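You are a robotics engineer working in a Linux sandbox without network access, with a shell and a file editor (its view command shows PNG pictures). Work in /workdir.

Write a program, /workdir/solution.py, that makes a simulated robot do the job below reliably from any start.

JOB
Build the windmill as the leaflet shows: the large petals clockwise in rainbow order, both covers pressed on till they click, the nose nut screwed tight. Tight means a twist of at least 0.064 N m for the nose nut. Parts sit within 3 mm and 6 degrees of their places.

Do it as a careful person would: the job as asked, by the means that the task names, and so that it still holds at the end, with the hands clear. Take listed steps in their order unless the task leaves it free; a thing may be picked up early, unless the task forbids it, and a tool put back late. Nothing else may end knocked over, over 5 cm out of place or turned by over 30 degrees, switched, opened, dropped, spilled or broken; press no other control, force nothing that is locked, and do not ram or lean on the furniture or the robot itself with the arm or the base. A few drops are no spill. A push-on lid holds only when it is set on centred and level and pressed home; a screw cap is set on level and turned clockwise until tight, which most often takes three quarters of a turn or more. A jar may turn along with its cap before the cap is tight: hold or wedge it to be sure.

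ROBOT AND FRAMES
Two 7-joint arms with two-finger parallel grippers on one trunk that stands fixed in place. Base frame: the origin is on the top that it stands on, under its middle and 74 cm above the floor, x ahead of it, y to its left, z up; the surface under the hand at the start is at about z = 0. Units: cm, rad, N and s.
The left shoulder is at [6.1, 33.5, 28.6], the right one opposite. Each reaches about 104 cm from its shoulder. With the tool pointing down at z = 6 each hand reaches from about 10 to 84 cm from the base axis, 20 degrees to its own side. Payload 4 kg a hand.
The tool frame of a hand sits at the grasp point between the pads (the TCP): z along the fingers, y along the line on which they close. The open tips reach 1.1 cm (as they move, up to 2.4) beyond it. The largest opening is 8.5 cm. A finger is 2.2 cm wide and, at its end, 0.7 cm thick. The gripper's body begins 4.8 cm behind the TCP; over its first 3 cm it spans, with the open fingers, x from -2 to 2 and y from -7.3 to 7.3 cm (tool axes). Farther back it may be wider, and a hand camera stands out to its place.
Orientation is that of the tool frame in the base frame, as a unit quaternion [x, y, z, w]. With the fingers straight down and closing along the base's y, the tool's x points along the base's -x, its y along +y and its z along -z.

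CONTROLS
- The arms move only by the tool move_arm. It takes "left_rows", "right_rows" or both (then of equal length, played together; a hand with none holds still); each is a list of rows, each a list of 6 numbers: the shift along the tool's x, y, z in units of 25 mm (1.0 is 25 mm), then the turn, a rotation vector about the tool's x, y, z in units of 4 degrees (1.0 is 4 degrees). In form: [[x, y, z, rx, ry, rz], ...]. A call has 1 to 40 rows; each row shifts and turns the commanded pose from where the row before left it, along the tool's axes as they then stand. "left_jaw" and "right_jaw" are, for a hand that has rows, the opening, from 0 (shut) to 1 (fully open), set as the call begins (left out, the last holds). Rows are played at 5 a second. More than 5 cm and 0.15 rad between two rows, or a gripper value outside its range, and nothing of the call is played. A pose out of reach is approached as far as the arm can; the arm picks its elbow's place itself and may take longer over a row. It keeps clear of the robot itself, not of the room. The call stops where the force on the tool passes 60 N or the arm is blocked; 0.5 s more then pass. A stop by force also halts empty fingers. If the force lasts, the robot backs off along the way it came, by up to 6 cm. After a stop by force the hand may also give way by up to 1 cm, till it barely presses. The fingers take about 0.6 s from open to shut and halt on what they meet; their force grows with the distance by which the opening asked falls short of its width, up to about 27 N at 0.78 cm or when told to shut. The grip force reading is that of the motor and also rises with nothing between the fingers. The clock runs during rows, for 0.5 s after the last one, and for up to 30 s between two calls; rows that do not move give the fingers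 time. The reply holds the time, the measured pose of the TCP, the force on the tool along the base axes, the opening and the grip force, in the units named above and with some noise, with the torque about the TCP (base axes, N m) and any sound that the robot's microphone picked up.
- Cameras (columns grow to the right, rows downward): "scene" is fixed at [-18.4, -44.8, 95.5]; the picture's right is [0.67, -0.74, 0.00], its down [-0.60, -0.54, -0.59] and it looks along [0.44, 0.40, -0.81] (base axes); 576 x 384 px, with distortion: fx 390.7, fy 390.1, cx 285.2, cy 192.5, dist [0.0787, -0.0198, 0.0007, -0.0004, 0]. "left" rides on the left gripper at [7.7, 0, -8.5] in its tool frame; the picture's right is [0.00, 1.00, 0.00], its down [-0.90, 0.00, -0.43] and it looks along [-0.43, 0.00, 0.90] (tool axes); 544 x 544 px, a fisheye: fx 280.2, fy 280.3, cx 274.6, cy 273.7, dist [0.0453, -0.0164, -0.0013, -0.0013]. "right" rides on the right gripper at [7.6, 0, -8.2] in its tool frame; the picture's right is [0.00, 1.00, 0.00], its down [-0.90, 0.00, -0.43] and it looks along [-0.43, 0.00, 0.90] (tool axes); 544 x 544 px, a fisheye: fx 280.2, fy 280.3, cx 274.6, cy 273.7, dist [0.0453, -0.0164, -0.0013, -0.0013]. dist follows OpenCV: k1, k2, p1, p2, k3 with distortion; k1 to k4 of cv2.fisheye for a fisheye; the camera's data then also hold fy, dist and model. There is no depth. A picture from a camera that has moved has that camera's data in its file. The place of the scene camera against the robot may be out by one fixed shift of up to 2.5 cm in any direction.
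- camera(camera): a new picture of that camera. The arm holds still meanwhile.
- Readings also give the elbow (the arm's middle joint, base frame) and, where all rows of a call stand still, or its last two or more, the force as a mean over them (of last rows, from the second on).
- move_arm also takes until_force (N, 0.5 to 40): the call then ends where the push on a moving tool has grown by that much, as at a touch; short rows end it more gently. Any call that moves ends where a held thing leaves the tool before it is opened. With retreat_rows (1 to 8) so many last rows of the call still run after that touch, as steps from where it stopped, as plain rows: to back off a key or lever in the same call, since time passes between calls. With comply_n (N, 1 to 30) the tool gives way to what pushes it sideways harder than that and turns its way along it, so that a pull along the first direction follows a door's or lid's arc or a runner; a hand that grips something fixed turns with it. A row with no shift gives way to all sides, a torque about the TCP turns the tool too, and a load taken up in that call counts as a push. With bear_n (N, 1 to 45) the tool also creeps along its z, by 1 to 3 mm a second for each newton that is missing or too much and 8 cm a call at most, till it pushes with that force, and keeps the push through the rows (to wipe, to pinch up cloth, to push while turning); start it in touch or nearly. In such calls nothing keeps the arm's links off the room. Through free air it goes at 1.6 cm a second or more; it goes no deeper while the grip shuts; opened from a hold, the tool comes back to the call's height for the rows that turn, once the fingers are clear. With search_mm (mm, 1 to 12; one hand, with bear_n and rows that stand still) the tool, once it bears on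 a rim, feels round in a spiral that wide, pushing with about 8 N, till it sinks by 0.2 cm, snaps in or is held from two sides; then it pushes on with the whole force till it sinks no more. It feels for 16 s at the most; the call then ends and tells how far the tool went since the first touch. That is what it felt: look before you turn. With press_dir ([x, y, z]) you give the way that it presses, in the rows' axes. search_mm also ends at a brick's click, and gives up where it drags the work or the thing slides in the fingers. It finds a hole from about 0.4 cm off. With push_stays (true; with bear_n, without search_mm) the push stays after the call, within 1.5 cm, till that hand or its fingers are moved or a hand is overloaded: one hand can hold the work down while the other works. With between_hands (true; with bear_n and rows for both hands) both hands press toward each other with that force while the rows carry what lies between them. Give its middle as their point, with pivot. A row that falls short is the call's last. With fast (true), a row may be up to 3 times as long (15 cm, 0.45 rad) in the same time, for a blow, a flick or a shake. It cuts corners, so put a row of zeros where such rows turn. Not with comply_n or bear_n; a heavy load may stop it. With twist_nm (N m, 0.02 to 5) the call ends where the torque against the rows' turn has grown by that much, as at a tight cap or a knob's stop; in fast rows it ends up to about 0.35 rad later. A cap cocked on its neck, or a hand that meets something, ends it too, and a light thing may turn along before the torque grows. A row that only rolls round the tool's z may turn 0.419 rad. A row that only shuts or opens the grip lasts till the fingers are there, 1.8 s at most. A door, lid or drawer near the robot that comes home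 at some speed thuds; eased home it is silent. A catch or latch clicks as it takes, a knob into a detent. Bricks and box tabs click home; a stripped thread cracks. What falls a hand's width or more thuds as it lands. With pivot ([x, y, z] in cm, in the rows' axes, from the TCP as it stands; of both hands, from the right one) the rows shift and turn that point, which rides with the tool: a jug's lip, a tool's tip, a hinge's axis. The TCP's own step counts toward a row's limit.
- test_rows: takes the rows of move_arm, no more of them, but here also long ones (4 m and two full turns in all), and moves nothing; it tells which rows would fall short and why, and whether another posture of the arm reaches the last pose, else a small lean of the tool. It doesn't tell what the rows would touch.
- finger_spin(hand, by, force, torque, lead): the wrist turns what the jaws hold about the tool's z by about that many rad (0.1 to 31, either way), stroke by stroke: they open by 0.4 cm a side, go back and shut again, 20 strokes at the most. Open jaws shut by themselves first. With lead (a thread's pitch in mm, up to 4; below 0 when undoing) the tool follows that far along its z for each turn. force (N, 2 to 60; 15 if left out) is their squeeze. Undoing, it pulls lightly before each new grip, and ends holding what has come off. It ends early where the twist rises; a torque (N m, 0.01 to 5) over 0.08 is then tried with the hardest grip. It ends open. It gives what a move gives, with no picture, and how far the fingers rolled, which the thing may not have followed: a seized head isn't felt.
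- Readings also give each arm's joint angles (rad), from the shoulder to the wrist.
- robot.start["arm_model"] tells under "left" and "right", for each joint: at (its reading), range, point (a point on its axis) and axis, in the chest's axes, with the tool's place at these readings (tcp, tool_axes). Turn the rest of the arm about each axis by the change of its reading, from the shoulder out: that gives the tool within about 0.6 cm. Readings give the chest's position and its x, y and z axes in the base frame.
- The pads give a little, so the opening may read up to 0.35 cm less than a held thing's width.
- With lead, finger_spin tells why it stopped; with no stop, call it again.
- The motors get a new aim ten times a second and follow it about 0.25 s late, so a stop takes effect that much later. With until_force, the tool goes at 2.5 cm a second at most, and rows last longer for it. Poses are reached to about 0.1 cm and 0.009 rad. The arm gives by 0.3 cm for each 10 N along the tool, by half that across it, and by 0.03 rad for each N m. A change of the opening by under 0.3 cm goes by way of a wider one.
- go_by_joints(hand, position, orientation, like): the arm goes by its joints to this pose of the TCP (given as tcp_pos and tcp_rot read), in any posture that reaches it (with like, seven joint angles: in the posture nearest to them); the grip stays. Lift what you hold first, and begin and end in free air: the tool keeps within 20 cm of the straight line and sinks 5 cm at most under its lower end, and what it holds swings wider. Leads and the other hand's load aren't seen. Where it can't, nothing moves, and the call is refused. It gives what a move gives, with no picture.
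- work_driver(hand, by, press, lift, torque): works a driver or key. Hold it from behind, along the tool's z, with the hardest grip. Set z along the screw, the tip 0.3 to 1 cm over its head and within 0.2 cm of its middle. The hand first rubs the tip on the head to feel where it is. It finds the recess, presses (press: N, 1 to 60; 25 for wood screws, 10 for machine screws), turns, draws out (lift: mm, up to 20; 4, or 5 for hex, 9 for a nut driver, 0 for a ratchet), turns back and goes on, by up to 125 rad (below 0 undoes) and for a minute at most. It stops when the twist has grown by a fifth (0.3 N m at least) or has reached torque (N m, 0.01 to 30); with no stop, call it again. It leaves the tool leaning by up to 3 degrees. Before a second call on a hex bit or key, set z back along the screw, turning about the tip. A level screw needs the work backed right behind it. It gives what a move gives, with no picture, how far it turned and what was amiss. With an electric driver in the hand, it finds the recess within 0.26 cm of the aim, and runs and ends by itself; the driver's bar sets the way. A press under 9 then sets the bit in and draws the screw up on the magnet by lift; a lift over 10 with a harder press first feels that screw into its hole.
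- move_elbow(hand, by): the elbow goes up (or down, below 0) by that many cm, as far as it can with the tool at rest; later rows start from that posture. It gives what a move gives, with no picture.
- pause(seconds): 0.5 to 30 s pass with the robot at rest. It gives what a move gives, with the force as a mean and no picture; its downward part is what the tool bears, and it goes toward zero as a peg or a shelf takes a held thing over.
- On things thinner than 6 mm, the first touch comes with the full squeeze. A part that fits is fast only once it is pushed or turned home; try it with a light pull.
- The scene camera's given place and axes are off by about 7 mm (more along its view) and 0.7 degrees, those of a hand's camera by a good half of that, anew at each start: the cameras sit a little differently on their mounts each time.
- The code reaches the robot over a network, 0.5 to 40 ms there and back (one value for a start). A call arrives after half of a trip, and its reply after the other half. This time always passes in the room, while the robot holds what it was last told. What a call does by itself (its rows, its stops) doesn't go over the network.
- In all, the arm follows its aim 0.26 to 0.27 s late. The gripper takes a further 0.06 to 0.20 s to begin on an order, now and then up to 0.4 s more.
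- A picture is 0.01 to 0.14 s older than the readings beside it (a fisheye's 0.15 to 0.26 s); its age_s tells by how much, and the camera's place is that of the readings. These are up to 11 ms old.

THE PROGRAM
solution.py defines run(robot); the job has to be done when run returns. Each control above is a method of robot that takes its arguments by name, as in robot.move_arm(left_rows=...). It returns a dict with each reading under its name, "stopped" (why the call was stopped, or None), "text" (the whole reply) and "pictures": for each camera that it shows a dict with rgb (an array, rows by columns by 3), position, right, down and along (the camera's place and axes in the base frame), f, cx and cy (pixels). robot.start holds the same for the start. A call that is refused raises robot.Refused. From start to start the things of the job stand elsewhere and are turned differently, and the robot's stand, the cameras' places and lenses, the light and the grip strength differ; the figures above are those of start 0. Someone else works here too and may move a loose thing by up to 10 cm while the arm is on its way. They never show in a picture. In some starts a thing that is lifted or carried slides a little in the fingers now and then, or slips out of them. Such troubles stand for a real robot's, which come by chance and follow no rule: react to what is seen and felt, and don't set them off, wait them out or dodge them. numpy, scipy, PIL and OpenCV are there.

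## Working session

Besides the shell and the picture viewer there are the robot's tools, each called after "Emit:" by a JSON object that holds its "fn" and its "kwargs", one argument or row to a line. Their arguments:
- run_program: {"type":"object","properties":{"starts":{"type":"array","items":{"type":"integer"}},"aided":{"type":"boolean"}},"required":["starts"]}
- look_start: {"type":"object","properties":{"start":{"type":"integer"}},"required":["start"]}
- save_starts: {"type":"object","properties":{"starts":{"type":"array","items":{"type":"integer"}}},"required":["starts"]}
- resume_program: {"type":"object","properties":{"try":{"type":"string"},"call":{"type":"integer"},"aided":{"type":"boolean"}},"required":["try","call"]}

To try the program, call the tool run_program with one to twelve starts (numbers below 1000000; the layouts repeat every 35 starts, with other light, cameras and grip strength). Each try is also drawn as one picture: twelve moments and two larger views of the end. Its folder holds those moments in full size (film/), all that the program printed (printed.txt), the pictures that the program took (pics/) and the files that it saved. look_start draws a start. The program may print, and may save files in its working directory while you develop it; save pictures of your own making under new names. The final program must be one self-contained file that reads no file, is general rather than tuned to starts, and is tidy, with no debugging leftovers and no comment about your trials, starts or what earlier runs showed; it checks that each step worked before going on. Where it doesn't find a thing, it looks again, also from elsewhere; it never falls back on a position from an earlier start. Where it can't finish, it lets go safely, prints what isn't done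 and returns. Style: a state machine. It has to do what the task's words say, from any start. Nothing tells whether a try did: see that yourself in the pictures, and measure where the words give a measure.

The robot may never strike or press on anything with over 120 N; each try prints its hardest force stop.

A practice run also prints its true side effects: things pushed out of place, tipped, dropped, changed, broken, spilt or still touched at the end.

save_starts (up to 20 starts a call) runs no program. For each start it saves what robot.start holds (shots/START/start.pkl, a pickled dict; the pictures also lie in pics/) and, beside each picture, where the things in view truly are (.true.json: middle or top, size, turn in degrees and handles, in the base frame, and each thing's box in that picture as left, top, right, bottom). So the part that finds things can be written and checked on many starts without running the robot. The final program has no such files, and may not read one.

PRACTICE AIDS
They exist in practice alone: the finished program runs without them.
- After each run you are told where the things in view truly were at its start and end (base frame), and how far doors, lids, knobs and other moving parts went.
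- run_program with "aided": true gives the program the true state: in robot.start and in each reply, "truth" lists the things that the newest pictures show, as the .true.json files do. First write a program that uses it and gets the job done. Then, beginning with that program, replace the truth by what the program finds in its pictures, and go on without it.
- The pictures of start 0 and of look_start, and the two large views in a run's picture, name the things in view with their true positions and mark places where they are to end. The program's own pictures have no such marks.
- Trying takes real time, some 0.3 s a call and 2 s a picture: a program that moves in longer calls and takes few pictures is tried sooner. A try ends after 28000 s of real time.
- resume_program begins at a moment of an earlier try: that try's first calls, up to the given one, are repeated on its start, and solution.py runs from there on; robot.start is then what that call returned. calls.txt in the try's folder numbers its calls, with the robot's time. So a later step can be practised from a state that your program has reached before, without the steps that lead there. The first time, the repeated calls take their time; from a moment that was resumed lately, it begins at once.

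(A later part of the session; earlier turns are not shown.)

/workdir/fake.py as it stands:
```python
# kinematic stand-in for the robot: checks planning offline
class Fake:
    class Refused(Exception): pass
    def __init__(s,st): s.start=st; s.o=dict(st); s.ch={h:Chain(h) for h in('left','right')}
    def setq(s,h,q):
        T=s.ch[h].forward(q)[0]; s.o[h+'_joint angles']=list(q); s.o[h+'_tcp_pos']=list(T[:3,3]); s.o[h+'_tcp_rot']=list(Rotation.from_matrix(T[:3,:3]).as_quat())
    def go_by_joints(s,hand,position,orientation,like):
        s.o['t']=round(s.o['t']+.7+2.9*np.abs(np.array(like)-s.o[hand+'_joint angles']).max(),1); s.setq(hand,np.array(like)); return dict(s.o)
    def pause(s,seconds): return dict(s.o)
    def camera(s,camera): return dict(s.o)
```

```bash
cd /workdir && ls && wc -l src/*.py harness.py dev.py && cat src/a_geom.py src/b_shape.py src/c_kit.py
```

```text
ba.py
build.py
dev.py
ex1.py
ex2.py
ex3.py
ex4.py
ex_common.py
fake.py
fit0.py
harness.py
kin0.py
kin1.py
lib0.py
ortho.py
pics
planeview.py
runs
shots
solution.py
src
start0
tmp
tools.py
    96 src/a_geom.py
   129 src/b_shape.py
   122 src/c_kit.py
   153 src/d_view.py
   210 src/e_fit.py
   202 src/f_find.py
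   120 src/g_bench.py
   148 src/h_chain.py
   231 src/i_arm.py
   279 src/j_plan.py
   345 src/k_job.py
    68 harness.py
    74 dev.py
  2177 total
import collections
import copy
import enum
import itertools
import math
from dataclasses import dataclass, field
from functools import cached_property, lru_cache

import cv2
import numpy as np
from scipy.interpolate import CubicSpline
from scipy.spatial import ConvexHull, cKDTree
from scipy.spatial.distance import cdist
from scipy.spatial.transform import Rotation

# ----------------------------------------------------------------------------------------------
# Geometry. Lengths are in cm, angles in rad; a pose is a 4 x 4 matrix.
# ----------------------------------------------------------------------------------------------

rad = math.radians
X, Y, Z = np.eye(3)


def unit(v):
    return v / (np.linalg.norm(v, axis=-1, keepdims=True) + 1e-12)


def length(v):
    return np.linalg.norm(v, axis=-1)


def wrap(angle, period=2 * np.pi):
    return (angle + period / 2) % period - period / 2


def pose(position=(0, 0, 0), rotation=None):
    t = np.eye(4)
    t[:3, 3] = position
    if rotation is not None:
        t[:3, :3] = rotation
    return t


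def shift(x=0.0, y=0.0, z=0.0):
    return pose((x, y, z))


def turn(vector):
    return pose(rotation=cv2.Rodrigues(np.asarray(vector, float))[0])


def turn_vector(t):
    return Rotation.from_matrix(t[..., :3, :3]).as_rotvec()


def inverse(t):
    out = np.zeros_like(t)
    out[..., :3, :3] = np.swapaxes(t[..., :3, :3], -1, -2)
    out[..., :3, 3] = -np.einsum("...ji,...j->...i", t[..., :3, :3], t[..., :3, 3])
    out[..., 3, 3] = 1
    return out


def apply(t, points):
    return np.asarray(points, float) @ t[:3, :3].T + t[:3, 3]


def twist(six):
    """The pose made of a shift (first three) and a rotation vector (last three)."""
    return shift(*six[:3]) @ turn(six[3:])


def untwist(t):
    return np.r_[t[:3, 3], turn_vector(t)]


def gap(a, b):
    """Distance and angle between two poses."""
    six = untwist(inverse(a) @ b)
    return length(six[:3]), length(six[3:])


def moved(t, vector):
    """The pose shifted along the base axes."""
    return pose(vector) @ t


def yaw_of(t):
    return math.atan2(t[1, 0] - t[0, 1], t[0, 0] + t[1, 1])


def tilt_of(t):
    return math.acos(np.clip(t[2, 2], -1, 1))


DOWN = turn(np.pi * Y)


# ----------------------------------------------------------------------------------------------
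# Shapes: unions of convex solids, with the edges that a camera can see on them
# ----------------------------------------------------------------------------------------------

def box(x, y, z):
    return np.array(list(itertools.product(x, y, z)), float)


def circle(radius, z, n=32):
    a = np.arange(n) * 2 * np.pi / n
    return np.c_[radius * np.cos(a), radius * np.sin(a), np.full(n, z)]


def drum(*rings, n=32):
    """A round solid through rings given as (radius, height)."""
    return np.concatenate([circle(r, z, n) for r, z in rings])


def oblong(x, y, z):
    return np.array([[x[0], y[0], z], [x[1], y[0], z], [x[1], y[1], z], [x[0], y[1], z]], float)


def ring_normal(ring):
    return unit(np.cross(ring - ring.mean(0), np.roll(ring, -1, 0) - ring.mean(0)).sum(0))


def slabs(ring):
    """Flat, convex solids that stand for a thin blade with this outline: two for its neck, one for the rest."""
    normal, count = ring_normal(ring), len(ring)
    for a, b in ((0, 3), (3, 6), (6, count // 2)):
        piece = ring[np.r_[a:b + 1, count - 1 - b:count - a]]
        flat = piece - np.outer((piece - piece.mean(0)) @ normal, normal)
        yield np.r_[flat + 0.05 * normal, flat - 0.05 * normal]


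def hull_edges(hull):
    """The edges of a convex solid as (from, to, one face's normal, the other's, outward, sharp)."""
    for i, (face, near) in enumerate(zip(hull.simplices, hull.neighbors)):
        for k in range(3):
            n1, n2 = hull.equations[i, :3], hull.equations[near[k], :3]
            if near[k] > i and n1 @ n2 < 0.9999:
                yield hull.points[face[k - 1]], hull.points[face[k - 2]], n1, n2, unit(n1 + n2), n1 @ n2 < 0.5


def ring_edges(ring, is_blade):
    """The same for the outline of a blade or of a hole."""
    normal = ring_normal(ring)
    for a, b in zip(ring, np.roll(ring, -1, 0)):
        out = unit(np.cross(b - a, normal))
        yield (a, b, normal, -normal, out, True) if is_blade else (a, b, normal, normal, -out, True)


class Shape:
    """solids: convex point sets. rims: outlines of holes. blades: outlines of thin sheets.

    sectors: how often it repeats round its axis. rests: pitch and roll, in degrees, as it lies on a table."""

    def __init__(self, solids, rims=(), blades=(), spacing=0.14, sectors=None, rests=((0, 0), (0, 90), (0, 180))):
        self.rests = [turn(Y * rad(pitch)) @ turn(X * rad(roll)) for pitch, roll in rests]
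        self.solids, self.blades = list(solids), list(blades)
        self.phases = np.arange(0, 2 * np.pi / sectors - 1e-6, rad(10)) if sectors else [0.0]
        self.hulls = [ConvexHull(s) for s in self.solids + [s for b in blades for s in slabs(b)]]
        planes = [np.unique(h.equations.round(5), axis=0) for h in self.hulls]
        self.planes = np.concatenate(planes)
        self.first_plane = np.cumsum([0] + [len(p) for p in planes[:-1]])
        edges = [list(hull_edges(h)) for h in self.hulls[:len(solids)]]
        edges += [list(ring_edges(r, False)) for r in rims] + [list(ring_edges(b, True)) for b in blades]
        owner = np.repeat(np.arange(len(edges)), [len(group) for group in edges])
        a, b, n1, n2, outward, sharp = (np.array(column) for column in zip(*itertools.chain(*edges)))
        counts = np.maximum(1, np.round(length(b - a) / spacing)).astype(int)
        which = np.repeat(np.arange(len(a)), counts)
        along = np.concatenate([(np.arange(c) + 0.5) / c for c in counts])
        self.points = a[which] + (b - a)[which] * along[:, None]
        self.tangents, self.normals = unit(b - a)[which], (n1[which], n2[which])
        self.outward, self.sharp = outward[which], sharp[which]
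        self.frames = [np.r_[s, self.points[owner[which] == k]] for k, s in enumerate(self.solids)]
        corners = np.concatenate(self.solids + self.blades)
        self.corners = corners[ConvexHull(corners).vertices]
        self.middle = (corners.min(0) + corners.max(0)) / 2
        self.radius = length(corners - self.middle).max()

    def hits(self, eye, points, short=0.0):
        """Whether the lines from the eye to the points, less a last bit, pass through the shape."""
        far, rays = length(points - eye), unit(points - eye)
        near = length(np.cross(rays, self.middle - eye)) < self.radius
        out = np.zeros(len(points), bool)
        if near.any():
            slope = rays[near] @ self.planes[:, :3].T
            slope[np.abs(slope) < 1e-9] = 1e-9
            at = -(self.planes[:, :3] @ eye + self.planes[:, 3] + 0.012) / slope
            enter = np.maximum.reduceat(np.where(slope < 0, at, 0), self.first_plane, axis=1)
            leave = np.minimum.reduceat(np.where(slope > 0, at, 1e9), self.first_plane, axis=1)
            out[near] = ((enter < leave) & (enter < (far[near] - short)[:, None])).any(1)
        return out

    def distances(self, points):
        """A lower bound on the distance from each point to the shape, below zero inside it."""
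        heights = points @ self.planes[:, :3].T + self.planes[:, 3]
        return np.maximum.reduceat(heights, self.first_plane, axis=-1).min(-1)

    def _scatter(self, count):
        """Random points on the outer surface, each with its normal times the area that it stands for."""
        triangles = np.concatenate([h.points[h.simplices] for h in self.hulls])
        normals = np.concatenate([h.equations[:, :3] for h in self.hulls])
        areas = length(np.cross(triangles[:, 1] - triangles[:, 0], triangles[:, 2] - triangles[:, 0])) / 2
        random = np.random.default_rng(0)
        which = random.choice(len(areas), count, p=areas / areas.sum())
        points = np.einsum("nk,nkd->nd", random.dirichlet(np.ones(3), count), triangles[which])
        outer = self.distances(points + 0.02 * normals[which]) > 0
        return points[outer], normals[which][outer] * areas.sum() / count

    @cached_property
    def skin(self):
        """Evenly spread surface points, with their normals times the areas that they stand for."""
        points, normals = self._scatter(6000)
        chosen, nearest = [0], length(points - points[0])
        while len(chosen) < 170:
            chosen.append(nearest.argmax())
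            nearest = np.minimum(nearest, length(points - points[chosen[-1]]))
        areas = np.bincount(cKDTree(points[chosen]).query(points)[1], length(normals))
        return points[chosen].astype(np.float32), (unit(normals[chosen]) * areas[:, None]).astype(np.float32)

    @cached_property
    def cloud(self):
        """Points all over the surface, about 3 mm apart, those on edges first."""
        points = np.concatenate(self.solids + [self.points, self._scatter(12000)[0]])
        return points[np.unique(np.floor(points / 0.3), axis=0, return_index=True)[1]]


# ----------------------------------------------------------------------------------------------
# The kit, the things around it and the gripper
# ----------------------------------------------------------------------------------------------

BORE = 0.38
AXLE_TOP, AXLE_SHOULDER, AXLE_FOOT = 15.28, 14.24, 2.6
SOCKET_TOP, BOSS_TOP = 1.98, 3.5
PEG_LENGTH, HEAD_TOP, HEAD_LENGTH, HEAD_WIDTH = 1.72, 1.45, 1.56, 1.13
MOUTH = oblong((-0.645, 0.645), (-0.445, 0.445), 0)


def socket_poses(count, radius):
    return [turn(Z * 2 * np.pi * k / count) @ shift(radius, 0, SOCKET_TOP) for k in range(count)]


def hub_shape(radius, sockets):
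    solids = [drum((radius, 0), (radius, 0.3), n=48), drum((1.1, 0.3), (1.1, BOSS_TOP)),
              drum((0.6, BOSS_TOP), (0.6, 4.05), n=24)]
    solids += [apply(s, box((-0.93, 0.93), (-0.73, 0.73), (0.3 - SOCKET_TOP, 0))) for s in sockets]
    return Shape(solids, rims=[circle(BORE, 4.05, 16)] + [apply(s, MOUTH) for s in sockets], sectors=len(sockets))


def cover_shape(radius):
    return Shape([drum((radius, 0), (radius, 0.3), n=48), drum((1.18, 0.3), (1.18, 1.5))], [circle(BORE, 1.5, 16)])


def petal_shape(root, span, height, pitch, widths, bulges, rests):
    """A head with a peg under it, and a pitched blade along x."""
    x = root + span * np.array([0, .05, .12, .2, .3, .42, .54, .66, .77, .86, .93, .975, 1])
    half = np.c_[x, np.r_[widths, 0], bulges]
    knots = np.r_[half, half[-2::-1] * [1, -1, 1]]
    run = np.r_[0, np.cumsum(length(np.diff(knots, axis=0)))]
    outline = CubicSpline(run, knots)(np.interp(np.arange(0, len(run) - 0.99, 1 / 3), np.arange(len(run)), run))
    head = box((-HEAD_LENGTH / 2, HEAD_LENGTH / 2), (-HEAD_WIDTH / 2, HEAD_WIDTH / 2), (0, HEAD_TOP))
    peg = np.r_[box((-0.6, 0.6), (-0.39, 0.39), (0.15 - PEG_LENGTH, 0)), oblong((-0.48, 0.48), (-0.27, 0.27), -PEG_LENGTH)]
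    return Shape([head, peg], blades=[apply(shift(z=height) @ turn(X * pitch), outline)], rests=rests)


def rack_sockets(spacing):
    return [shift(k * spacing, 0, 2.45) @ turn(Z * side * np.pi / 2) for k in (-1, 0, 1) for side in (-1, 1)]


def rack_shape(half, sockets):
    solids = [box((-half, half), (-1.38, 1.38), (0, 0.73))]
    solids += [apply(s, box((-1.135, 1.135), (-0.91, 0.91), (-1.72, 0))) for s in sockets[::2]]
    return Shape(solids, rims=[apply(s, MOUTH) for s in sockets[::2]], spacing=0.2)


LARGE_SOCKETS, SMALL_SOCKETS = socket_poses(6, 3.2), socket_poses(3, 2.3)
COLLAR = Shape([drum((0.9, 0), (0.9, 1.4))], [circle(BORE, 1.4, 16)])
LARGE_HUB, SMALL_HUB = hub_shape(4.4, LARGE_SOCKETS), hub_shape(3.5, SMALL_SOCKETS)
LARGE_COVER, SMALL_COVER = cover_shape(4.0), cover_shape(3.1)
NUT = Shape([drum((1.3, 0), (1.3, 1.1)), drum((1.17, 1.1), (1.17, 1.8))])
LARGE_PETAL = petal_shape(
    0.786, 9.095, 0.866, 0.493, [.56, .66, 1.115, 1.756, 2.494, 3.246, 3.75, 3.884, 3.553, 2.861, 1.96, 1.047],
    [-.07, -.083, -.077, -.045, .016, .091, .145, .158, .121, .051, -.02, -.083, -.115],
    [(12, -37), (5, 152), (-23, 90), (-25, -115)])
SMALL_PETAL = petal_shape(
    0.65, 5.06, 0.8, -0.5, [.32, .515, .66, 1.008, 1.462, 1.895, 2.218, 2.31, 2.118, 1.715, 1.175, .62],
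    [-.03, -.05, -.013, -.014, .016, .065, .08, .086, .07, .054, .007, -.02, -.022],
    [(-13, 81), (-15, 147), (-19, -90), (0, -168), (0, -132)])

AXLE = Shape([drum((0.35, AXLE_FOOT), (0.35, AXLE_SHOULDER), n=16), drum((0.25, AXLE_SHOULDER), (0.25, AXLE_TOP), n=16)])
CRADLE = Shape([
    box((-2.6, 17), (-3.47, 3.47), (0, 0.58)), box((-2.18, 3.39), (-2.2, 2.2), (0.58, 2.39)),
    box((-1.2, 2.3), (-1.2, 1.2), (0.58, AXLE_FOOT)),
    apply(shift(z=1.65) @ turn(Y * np.pi / 2), drum((0.5, 2.3), (0.5, 25), (0.1, 27.3), n=16)),
    box((12, 14.5), (0.64, 1.74), (0.58, 2.1)), box((12, 14.5), (-1.74, -0.64), (0.58, 2.1))], spacing=0.25)
LARGE_RACK, SMALL_RACK = rack_shape(10.08, rack_sockets(8.5)), rack_shape(7.5, rack_sockets(6.0))
SOCKETS = {LARGE_HUB: LARGE_SOCKETS, SMALL_HUB: SMALL_SOCKETS, LARGE_RACK: rack_sockets(8.5), SMALL_RACK: rack_sockets(6.0)}
LEAFLET = Shape([np.r_[oblong((-9.65, 9.65), (-21, 21), 0), oblong((-0.1, 0.1), (-21, 21), 26.5)]], spacing=0.7)
ROTOR = Shape([drum((13.3, 4.7), (13.3, 9.0)), drum((8.2, 9.0), (8.2, AXLE_TOP))], spacing=0.4)
MAST = Shape([drum((5.1, 0), (5.1, 5.5), n=16), box((-12, 7), (-3.4, 3.4), (5.5, 9.5)),
              apply(shift(-2), drum((2.2, 9.5), (2.2, 30), n=12))], spacing=1)
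PLINTH = Shape([drum((4.8, 0), (4.8, 24), n=16)], spacing=1)

FULL_OPENING = 8.5


def finger_reach(opening):
    """How far the fingertips reach beyond the TCP."""
    return math.sqrt(5.75 ** 2 - (opening / 2 - 0.57) ** 2) - 3.33


def link(half_width, *joints):
    """A flat link around joints given as (y, z, radius)."""
    a = np.arange(8) * np.pi / 4
    return np.array([[x, y + r * np.cos(t), z + r * np.sin(t)]
                     for x in (-half_width, half_width) for y, z, r in joints for t in a])


@lru_cache(maxsize=None)
def _gripper(opening):
    y, tip = opening / 2, finger_reach(opening)
    knuckle, heel = np.array([y + 0.75, tip - 4.45]), np.array([y + 2.55, tip - 5.1])
    root = np.array([1.32, -7.75])
    crank = 0.8 * (1 - opening / FULL_OPENING) - 0.12
    driver = np.array([3.06 + 3.17 * math.cos(crank), -8.35 + 3.17 * math.sin(crank)])
    finger = [box((-1.1, 1.1), (y, y + 0.7), (tip - 3.75, tip)),
              np.r_[box((-0.8, 0.8), (y + 0.7, y + 1.3), (tip - 3.75, tip - 1.0)),
                    oblong((-0.8, 0.8), (y + 0.7, y + 1.0), tip - 0.55)],
              link(1.1, (*knuckle, 0.6), (*heel, 0.5)),
              np.r_[link(1.5, (*knuckle, 0.6)), link(1.95, (*(0.7 * knuckle + 0.3 * root), 0.55), (*root, 0.6))],
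              link(1.35, (*heel, 0.55), (*driver, 0.6)), link(0.7, (3.06, -8.35, 0.6), (*driver, 0.6))]
    body = [np.r_[oblong((-1.5, 1.5), (-2.1, 2.1), -4.8), oblong((-1.5, 1.5), (-3.8, 3.8), -8),
                  circle(3.75, -10.2, 16)],
            drum((3.75, -15), (3.75, -10.2), n=16), box((-5.3, -2.8), (-2.1, 2.1), (-11.7, -8.2))]
    behind = [apply(shift(7.9, 0, -9.7) @ turn(-Y * rad(25.5)), box((-1.3, 1.3), (-1.5, 1.5), (-1.2, 1.3))),
              np.r_[box((3.4, 3.6), (-0.6, 0.6), (-12.8, -11.6)), box((6.8, 7), (-0.6, 0.6), (-11, -9.8))],
              box((3.5, 7.6), (-4.6, 4.6), (-17, -13.8)), drum((4.4, -24), (4.4, -15), n=12)]
    seen = finger + [s * [1, -1, 1] for s in finger] + body
    return Shape(seen, spacing=0.3), Shape(seen + behind, spacing=9)


def gripper_in_view(opening):
    return _gripper(round(min(max(opening, 0), FULL_OPENING), 1))[0]


def gripper_bulk(opening):
    return _gripper(round(min(max(opening, 0), FULL_OPENING), 1))[1]
```

```bash
cd /workdir && cat src/d_view.py src/e_fit.py
```

```text
# ----------------------------------------------------------------------------------------------
# Pictures
# ----------------------------------------------------------------------------------------------

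CAMERA_AXES = turn(-Y * rad(25.5)) @ turn(Z * np.pi / 2)

WOOD, BROWN, WHITE, BLACK, RED, ORANGE, YELLOW, GREEN, TEAL, BLUE, PURPLE = range(11)
# Each colour as a line in the plane of log(red / green) and log(blue / green), both taken against the wood.
TINTS = {WOOD: ((0.06, -0.14), (-0.1, 0.24)), WHITE: ((-0.2, 0.39), (-0.3, 0.52)),
         RED: ((0.35, 0.42), (1.05, 0.3)), ORANGE: ((0.25, 0.02), (0.45, -0.8)),
         YELLOW: ((-0.14, -0.33), (-0.08, -1.6)), GREEN: ((-0.65, 0.0), (-1.1, -0.6)),
         TEAL: ((-0.62, 0.42), (-1.7, 0.33)), BLUE: ((-0.5, 0.8), (-1.1, 1.05)), PURPLE: ((0.0, 0.85), (0.3, 1.35))}
AKIN = {WHITE: (WHITE, BLACK), BLACK: (BLACK, BROWN, WHITE), BROWN: (BROWN, BLACK)}


@lru_cache(maxsize=None)
def tint_table():
    """The nearest colour for tints from -2 to 2, in hundredths."""
    stretch = np.array([1.4, 1.0])
    grid = (np.stack(np.mgrid[0:401, 0:401], -1) / 100 - 2) * stretch
    distances = []
    for a, b in np.array(list(TINTS.values())) * stretch:
        along = np.clip((grid - a) @ (b - a) / ((b - a) @ (b - a)), 0, 1)
        distances.append(length(grid - a - along[..., None] * (b - a)))
    return np.array(list(TINTS), np.uint8)[np.argmin(distances, 0)]


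def tool_pose(reply, side):
    return pose(reply[side + "_tcp_pos"], Rotation.from_quat(reply[side + "_tcp_rot"]).as_matrix())


class Camera:
    """A fisheye hand camera: its lens, and where it sits on the tool."""

    def __init__(self, reply, side):
        picture = reply["pictures"][side]
        self.side = side
        self.focal = np.array([picture["f"], picture["fy"]])
        self.centre = np.array([picture["cx"], picture["cy"]])
        self.lens = np.asarray(picture["dist"], float)[:4]
        self.size = np.array(np.shape(picture["rgb"])[1::-1])
        self.mount = moved(CAMERA_AXES, apply(inverse(tool_pose(reply, side)), picture["position"]))
        self.wood = np.median(np.asarray(picture["rgb"])[40:290, 90:454].reshape(-1, 3), 0)
        self.grid = np.stack(np.meshgrid(*map(np.arange, self.size)), -1)

    def _stretch(self, angle):
        return 1 + angle ** 2 * np.polyval(self.lens[::-1], angle ** 2)

    def pixels(self, local):
        side = np.hypot(local[..., 0], local[..., 1]) + 1e-9
        angle = np.minimum(np.arctan2(side, local[..., 2]), 1.45)
        return local[..., :2] * (angle * self._stretch(angle) / side)[..., None] * self.focal + self.centre

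    def rays(self, pixels):
        flat = (np.asarray(pixels, float) - self.centre) / self.focal
        bent = length(flat) + 1e-9
        angle = bent
        for _ in range(6):
            angle = bent / self._stretch(angle)
        return np.concatenate([flat * (np.sin(angle) / bent)[..., None], np.cos(angle)[..., None]], -1)

    def inside(self, pixels, border=4):
        square = ((pixels > border) & (pixels < self.size - border)).all(-1)
        return square & (length((pixels - self.centre) / self.focal) < 1.13)


class View:
    """One picture, with the pose of the tool that carried the camera."""

    def __init__(self, reply, camera):
        picture = reply["pictures"][camera.side]
        u, _, vt = np.linalg.svd(np.array([picture["right"], picture["down"], picture["along"]], float).T)
        self.camera = camera
        self.tool = pose(reply[camera.side + "_tcp_pos"], u @ vt @ CAMERA_AXES[:3, :3].T)
        self.opening = reply[camera.side + "_gripper_width"]
        self.rgb = np.asarray(picture["rgb"])
        self.masks = {}

    @property
    def pose(self):
        return self.tool @ self.camera.mount

    @property
    def eye(self):
        return self.pose[:3, 3]

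    @cached_property
    def smooth(self):
        return cv2.GaussianBlur(self.rgb.astype(np.float32), (0, 0), 0.6)

    @cached_property
    def colours(self):
        logs = np.log((self.smooth + 8) / (self.camera.wood + 8))
        tint = np.clip(np.round((logs[..., ::2] - logs[..., 1:2] + 2) * 100), 0, 400).astype(int)
        colours = tint_table()[tint[..., 0], tint[..., 1]]
        colours[(colours == WOOD) & (logs[..., 1] < -0.2) & (tint[..., 1] > 208)] = BROWN
        colours[(colours == WHITE) & (logs[..., 1] < -0.35)] = BLACK
        return colours

    def showing(self, colour):
        """The pixels that may belong to a thing of this colour."""
        return np.isin(np.arange(PURPLE + 1), AKIN.get(colour, colour))[self.colours]

    def silhouette(self, shape, place, grow=0):
        mask = np.zeros(self.rgb.shape[:2], np.uint8)
        outlines = [self.pixels(apply(place, blade)) for blade in shape.blades]
        outlines += [cv2.convexHull(self.pixels(apply(place, f)).astype(np.float32))[:, 0] for f in shape.frames]
        for outline in outlines:
            cv2.fillPoly(mask, [np.round(outline * 8).astype(np.int32)], 1, shift=3)
        return grown(mask, grow)

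    def covered(self, things):
        """The pixels that these things take up."""
        mask = np.zeros(self.rgb.shape[:2], bool)
        for thing in things:
            key = thing.shape, thing.pose.round(1).tobytes()
            if key not in self.masks:
                self.masks[key] = self.silhouette(thing.shape, thing.pose, 1)
            mask |= self.masks[key]
        return mask

    @cached_property
    def blind(self):
        """The pixels outside the lens or on the camera's own gripper."""
        return self.silhouette(gripper_in_view(self.opening), self.tool, 3) | ~self.camera.inside(self.camera.grid)

    def pixels(self, points):
        return self.camera.pixels(apply(inverse(self.pose), points))

    def rays(self, pixels):
        return self.camera.rays(pixels) @ self.pose[:3, :3].T

    def on_level(self, pixels, z):
        rays, eye = self.rays(pixels), self.eye
        return eye + rays * ((z - eye[2]) / np.minimum(rays[..., 2], -1e-3))[..., None]


def sample(image, pixels):
    flat = pixels.reshape(len(pixels), -1, 2).astype(np.float32)
    out = cv2.remap(image, flat[..., 0], flat[..., 1], cv2.INTER_LINEAR, borderMode=cv2.BORDER_REPLICATE)
    return out.reshape(pixels.shape[:-1] + image.shape[2:])


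def lookup(image, pixels):
    at = np.clip(np.round(pixels).astype(int), 0, np.array(image.shape[1::-1]) - 1)
    return image[at[..., 1], at[..., 0]]


def grown(mask, by):
    disc = cv2.getStructuringElement(cv2.MORPH_ELLIPSE, (2 * abs(by) + 1,) * 2)
    return (cv2.dilate if by > 0 else cv2.erode)(mask.astype(np.uint8), disc) > 0


# ----------------------------------------------------------------------------------------------
# Fitting shapes to pictures
# ----------------------------------------------------------------------------------------------

@dataclass(eq=False)
class Thing:
    name: str
    shape: Shape
    colour: int | None
    pose: np.ndarray | None = None

    @property
    def middle(self):
        return apply(self.pose, self.shape.middle)

    @property
    def cloud(self):
        return apply(self.pose, self.shape.cloud)

    def at(self, place):
        return Thing(self.name, self.shape, self.colour, place)

    def distances(self, points):
        return self.shape.distances(apply(inverse(self.pose), points))


# How far a fit may stray from its first guess: shifts and turns along the thing's own axes.
FREE = np.array([1, 1, 1, 0.3, 0.3, 0.3])
STANDING = np.array([1, 1, 1e-4, 1e-5, 1e-5, 0.3])


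def visible_edges(thing, view, others):
    """Which edge points of a thing the view shows, and which of those lie on an outline."""
    shape, eye = thing.shape, apply(inverse(thing.pose), view.eye)
    facing = [(unit(eye - shape.points) * n).sum(1) for n in shape.normals]
    outline = facing[0] * facing[1] < 0
    chosen = np.flatnonzero(outline | shape.sharp & (np.minimum(*facing) > 0.2))
    points = apply(thing.pose, shape.points[chosen])
    shown = ~lookup(view.blind, view.pixels(points))
    for other in [thing, *others]:
        back = inverse(other.pose)
        shown[shown] = ~other.shape.hits(apply(back, view.eye), apply(back, points[shown]), 0.1)
    return chosen[shown], outline[chosen[shown]]


def find_edges(thing, view, others, reach):
    """Searches across each visible edge. Gives the points, their image normals, offsets and weights."""
    chosen, outline = visible_edges(thing, view, others)
    points = apply(thing.pose, thing.shape.points[chosen])
    if not len(points):
        return points, np.zeros((0, 2)), np.zeros(0), np.zeros(0)
    axes, pixels = thing.pose[:3, :3].T, view.pixels(points)
    along = unit(view.pixels(points + 0.01 * thing.shape.tangents[chosen] @ axes) - pixels)
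    across = along[:, ::-1] * [-1, 1]
    outward = view.pixels(points + 0.01 * thing.shape.outward[chosen] @ axes) - pixels
    across *= np.where((across * outward).sum(1) < 0, -1, 1)[:, None]
    steps = np.arange(-reach - 1, reach + 1.01, 0.5)
    line = pixels[:, None] + across[:, None] * steps[:, None]
    profile = sum(sample(view.smooth, line + k * along[:, None]) for k in (-1, 0, 1)) / 3
    change, steps = profile[:, 2:] - profile[:, :-2], steps[1:-1]
    if thing.colour not in (None, BLACK, BROWN):
        shade = unit(profile[:, 1:-1])
        shadow = shade * (change * shade).sum(-1, keepdims=True)
        change = np.where(outline[:, None, None], 2 * change - 1.3 * shadow, change)
    strength = length(change)
    peaks = (strength[:, 1:-1] >= strength[:, 2:]) & (strength[:, 1:-1] > strength[:, :-2])
    merit = peaks * strength[:, 1:-1] * np.exp(-0.5 * (steps[1:-1] / (0.7 * reach)) ** 2)
    if thing.colour is not None:
        own = view.showing(thing.colour)
        merit *= lookup(own, line[:, 2:-2] - 1.5 * across[:, None]) | lookup(own, line[:, 2:-2] - 3 * across[:, None])
    rows, best = np.arange(len(points)), merit.argmax(1) + 1
    before, top, after = (strength[rows, best + k] for k in (-1, 0, 1))
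    offsets = steps[best] + np.clip(0.25 * (before - after) / np.minimum(before - 2 * top + after, -1e-6), -0.5, 0.5)
    return points, across, offsets, np.clip((top - 2) / 10, 0, 1) * (merit.max(1) > 0)


def edge_equations(thing, view, others, reach, axes):
    """Rows that tie small moves of the thing along some axes, and of the camera's mount, to the offsets seen."""
    points, across, offsets, weights = find_edges(thing, view, others, reach)
    pixels = view.pixels(points)
    slopes = np.stack([((view.pixels(points + 1e-4 * e) - pixels) * across).sum(1) / 1e-4 for e in np.eye(3)], 1)
    rows = []
    for frame, sign in ((axes, 1), (view.pose, -1)):
        local = slopes @ frame[:3, :3] * sign
        rows += [local, np.cross(apply(inverse(frame), points), local)]
    spacing = min(1.0, 20 / length(view.eye - thing.middle))
    return np.concatenate(rows, 1), offsets, weights * spacing / (1 + (offsets / (reach / 4)) ** 2)


def refine(thing, views, others=(), slack=FREE, axes=None, reaches=(5, 4, 3, 2, 2, 1.6)):
    """The thing, moved so that its edges lie on those in the views. The slack is along its own axes or the given."""
    axes = thing.pose if axes is None else axes
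    held, change = inverse(axes) @ thing.pose, np.eye(4)
    for reach in reaches:
        normal = np.diag(1 / slack ** 2)
        wanted = -normal @ untwist(change)
        for view in views:
            rows, offsets, weights = edge_equations(thing, view, others, reach, axes @ change)
            normal = normal + rows[:, :6].T @ (rows[:, :6] * weights[:, None])
            wanted = wanted + rows[:, :6].T @ (offsets * weights)
        change = change @ twist(np.linalg.solve(normal, wanted))
        thing = thing.at(axes @ change @ held)
    return thing


def support(thing, views, others=()):
    """The share of the thing's visible edges that the views bear out, and how many were looked at."""
    found = [find_edges(thing, view, others, 2.0)[2:] for view in views]
    offsets, weights = (np.concatenate(column) for column in zip(*found))
    return (np.minimum(2 * weights, 1) * np.exp(-(offsets / 1.1) ** 2)).sum() / max(len(offsets), 1), len(offsets)


def adjust_mounts(things, slacks, views, reach):
    """One step that moves the things and the cameras' mounts together onto the edges in all views."""
    cameras = list(dict.fromkeys(view.camera for view in views))
    normal = np.diag(1 / np.concatenate(slacks + [np.array([0.1] * 3 + [0.01] * 3)] * len(cameras)) ** 2)
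    wanted = np.zeros(len(normal))
    for k, thing in enumerate(things):
        near = [t for t in things if t is not thing and length(t.middle - thing.middle) < 14 + t.shape.radius]
        for view in views:
            rows, offsets, weights = edge_equations(thing, view, near, reach, thing.pose)
            at = np.r_[6 * k + np.arange(6), 6 * (len(things) + cameras.index(view.camera)) + np.arange(6)]
            normal[np.ix_(at, at)] += rows.T @ (rows * weights[:, None])
            wanted[at] += rows.T @ (offsets * weights)
    steps = np.linalg.solve(normal, wanted).reshape(-1, 6)
    for thing, step in zip(things, steps):
        thing.pose = thing.pose @ twist(step)
    for camera, step in zip(cameras, steps[len(things):]):
        camera.mount = camera.mount @ twist(step)


def mount_from_fingers(view):
    """A first correction of the camera's place: the shift that lays the gripper's outline on its picture."""
    shape = gripper_in_view(view.opening)
    gripper = Thing("gripper", shape, None, view.tool)
    light = np.log(view.smooth[..., 0] + 12)
    for span, width in ((1.8, 8), (0.6, 4), (0.2, 2), (0.07, 1.5)):
        to_camera = inverse(view.camera.mount)
        pixels = view.camera.pixels(apply(to_camera, shape.points))
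        mask = view.silhouette(shape, gripper.pose).astype(np.float32)
        slope = np.stack(np.gradient(cv2.GaussianBlur(mask, (0, 0), 2))[::-1], -1)
        rim = lookup(grown(mask, 1) & ~grown(mask, -1), pixels) & view.camera.inside(pixels, 25) & (pixels[:, 1] < 490)
        outward = -unit(lookup(slope, pixels[rim]))
        shifts = np.array(list(itertools.product(np.linspace(-span, span, 13), repeat=3)))
        moved_rim = view.camera.pixels(apply(to_camera, shape.points[rim]) - shifts[:, None])
        blurred = cv2.GaussianBlur(light, (0, 0), width / 2)
        contrast = sample(blurred, moved_rim + width * outward) - sample(blurred, moved_rim - width * outward)
        view.camera.mount = view.camera.mount @ pose(shifts[np.clip(contrast, -0.3, 1).mean(1).argmax()])


class Window:
    """A small, undistorted cut from a map of evidence, looking at one spot."""

    SIZE = 96

    def __init__(self, view, evidence, spot, radius):
        ahead = unit(spot - view.eye)
        right = unit(np.cross(view.pose[:3, 1], ahead))
        self.axes = np.array([right, np.cross(ahead, right), ahead], np.float32)
        self.eye = view.eye.astype(np.float32)
        self.focal = self.SIZE / 2 / min(radius / length(spot - view.eye), 1.5)
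        flat = (np.stack(np.meshgrid(*[np.arange(self.SIZE)] * 2), -1) - self.SIZE / 2) / self.focal
        rays = np.concatenate([flat, np.ones_like(flat[..., :1])], -1) @ self.axes
        self.evidence = cv2.GaussianBlur(sample(evidence, view.pixels(view.eye + rays)), (0, 0), 0.9)

    def scores(self, shape, poses):
        """For each pose, the evidence summed over the area that the shape would cover."""
        points, normals = shape.skin
        turns = self.axes @ poses[:, :3, :3].astype(np.float32)
        local = turns @ points.T + ((poses[:, :3, 3].astype(np.float32) - self.eye) @ self.axes.T)[..., None]
        scale = np.float32(self.focal) / np.maximum(local[:, 2], 1)
        seen = cv2.remap(self.evidence, local[:, 0] * scale + self.SIZE / 2, local[:, 1] * scale + self.SIZE / 2,
                         cv2.INTER_LINEAR, borderValue=-0.5)
        return (seen * np.abs(turns[:, 2] @ normals.T)).sum(1) / 2


def jiggled(shape, poses, distance, angle, random):
    """The poses, shifted and turned at random about the shape's middle."""
    size = random.random((len(poses), 1)) + 0.2
    out = poses.copy()
    turns = Rotation.from_rotvec(random.normal(size=(len(poses), 3)) * angle * size).as_matrix()
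    out[:, :3, :3] = turns @ poses[:, :3, :3]
    out[:, :3, 3] += (poses - out)[:, :3, :3] @ shape.middle + random.normal(size=(len(poses), 3)) * distance * size
    return out


def lowest_point(shape, poses):
    return (poses[..., 2, :3] @ shape.corners.T).min(-1) + poses[..., 2, 3]


def climb(shape, poses, score, settle, rounds):
    """Improves the best of many poses side by side, and gives the distinct ones, best first."""
    random = np.random.default_rng(1)
    scores = score(poses)
    for keep, tries, scale in rounds:
        order = np.argsort(-scores)[:keep]
        poses, scores = poses[order], scores[order]
        rivals = settle(jiggled(shape, np.repeat(poses, tries, 0), scale * (0.15 + 0.07 * shape.radius), 0.25 * scale, random))
        marks = score(rivals).reshape(-1, tries)
        better = marks.max(1) > scores
        poses[better] = rivals[np.arange(len(poses)) * tries + marks.argmax(1)][better]
        scores = np.maximum(scores, marks.max(1))
    distinct = []
    for candidate in poses[np.argsort(-scores)]:
        corners = apply(candidate, shape.corners)
        if all(cKDTree(apply(d, shape.corners)).query(corners)[0].max() > 0.3 + 0.1 * shape.radius for d in distinct):
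            distinct.append(candidate)
    return distinct
```

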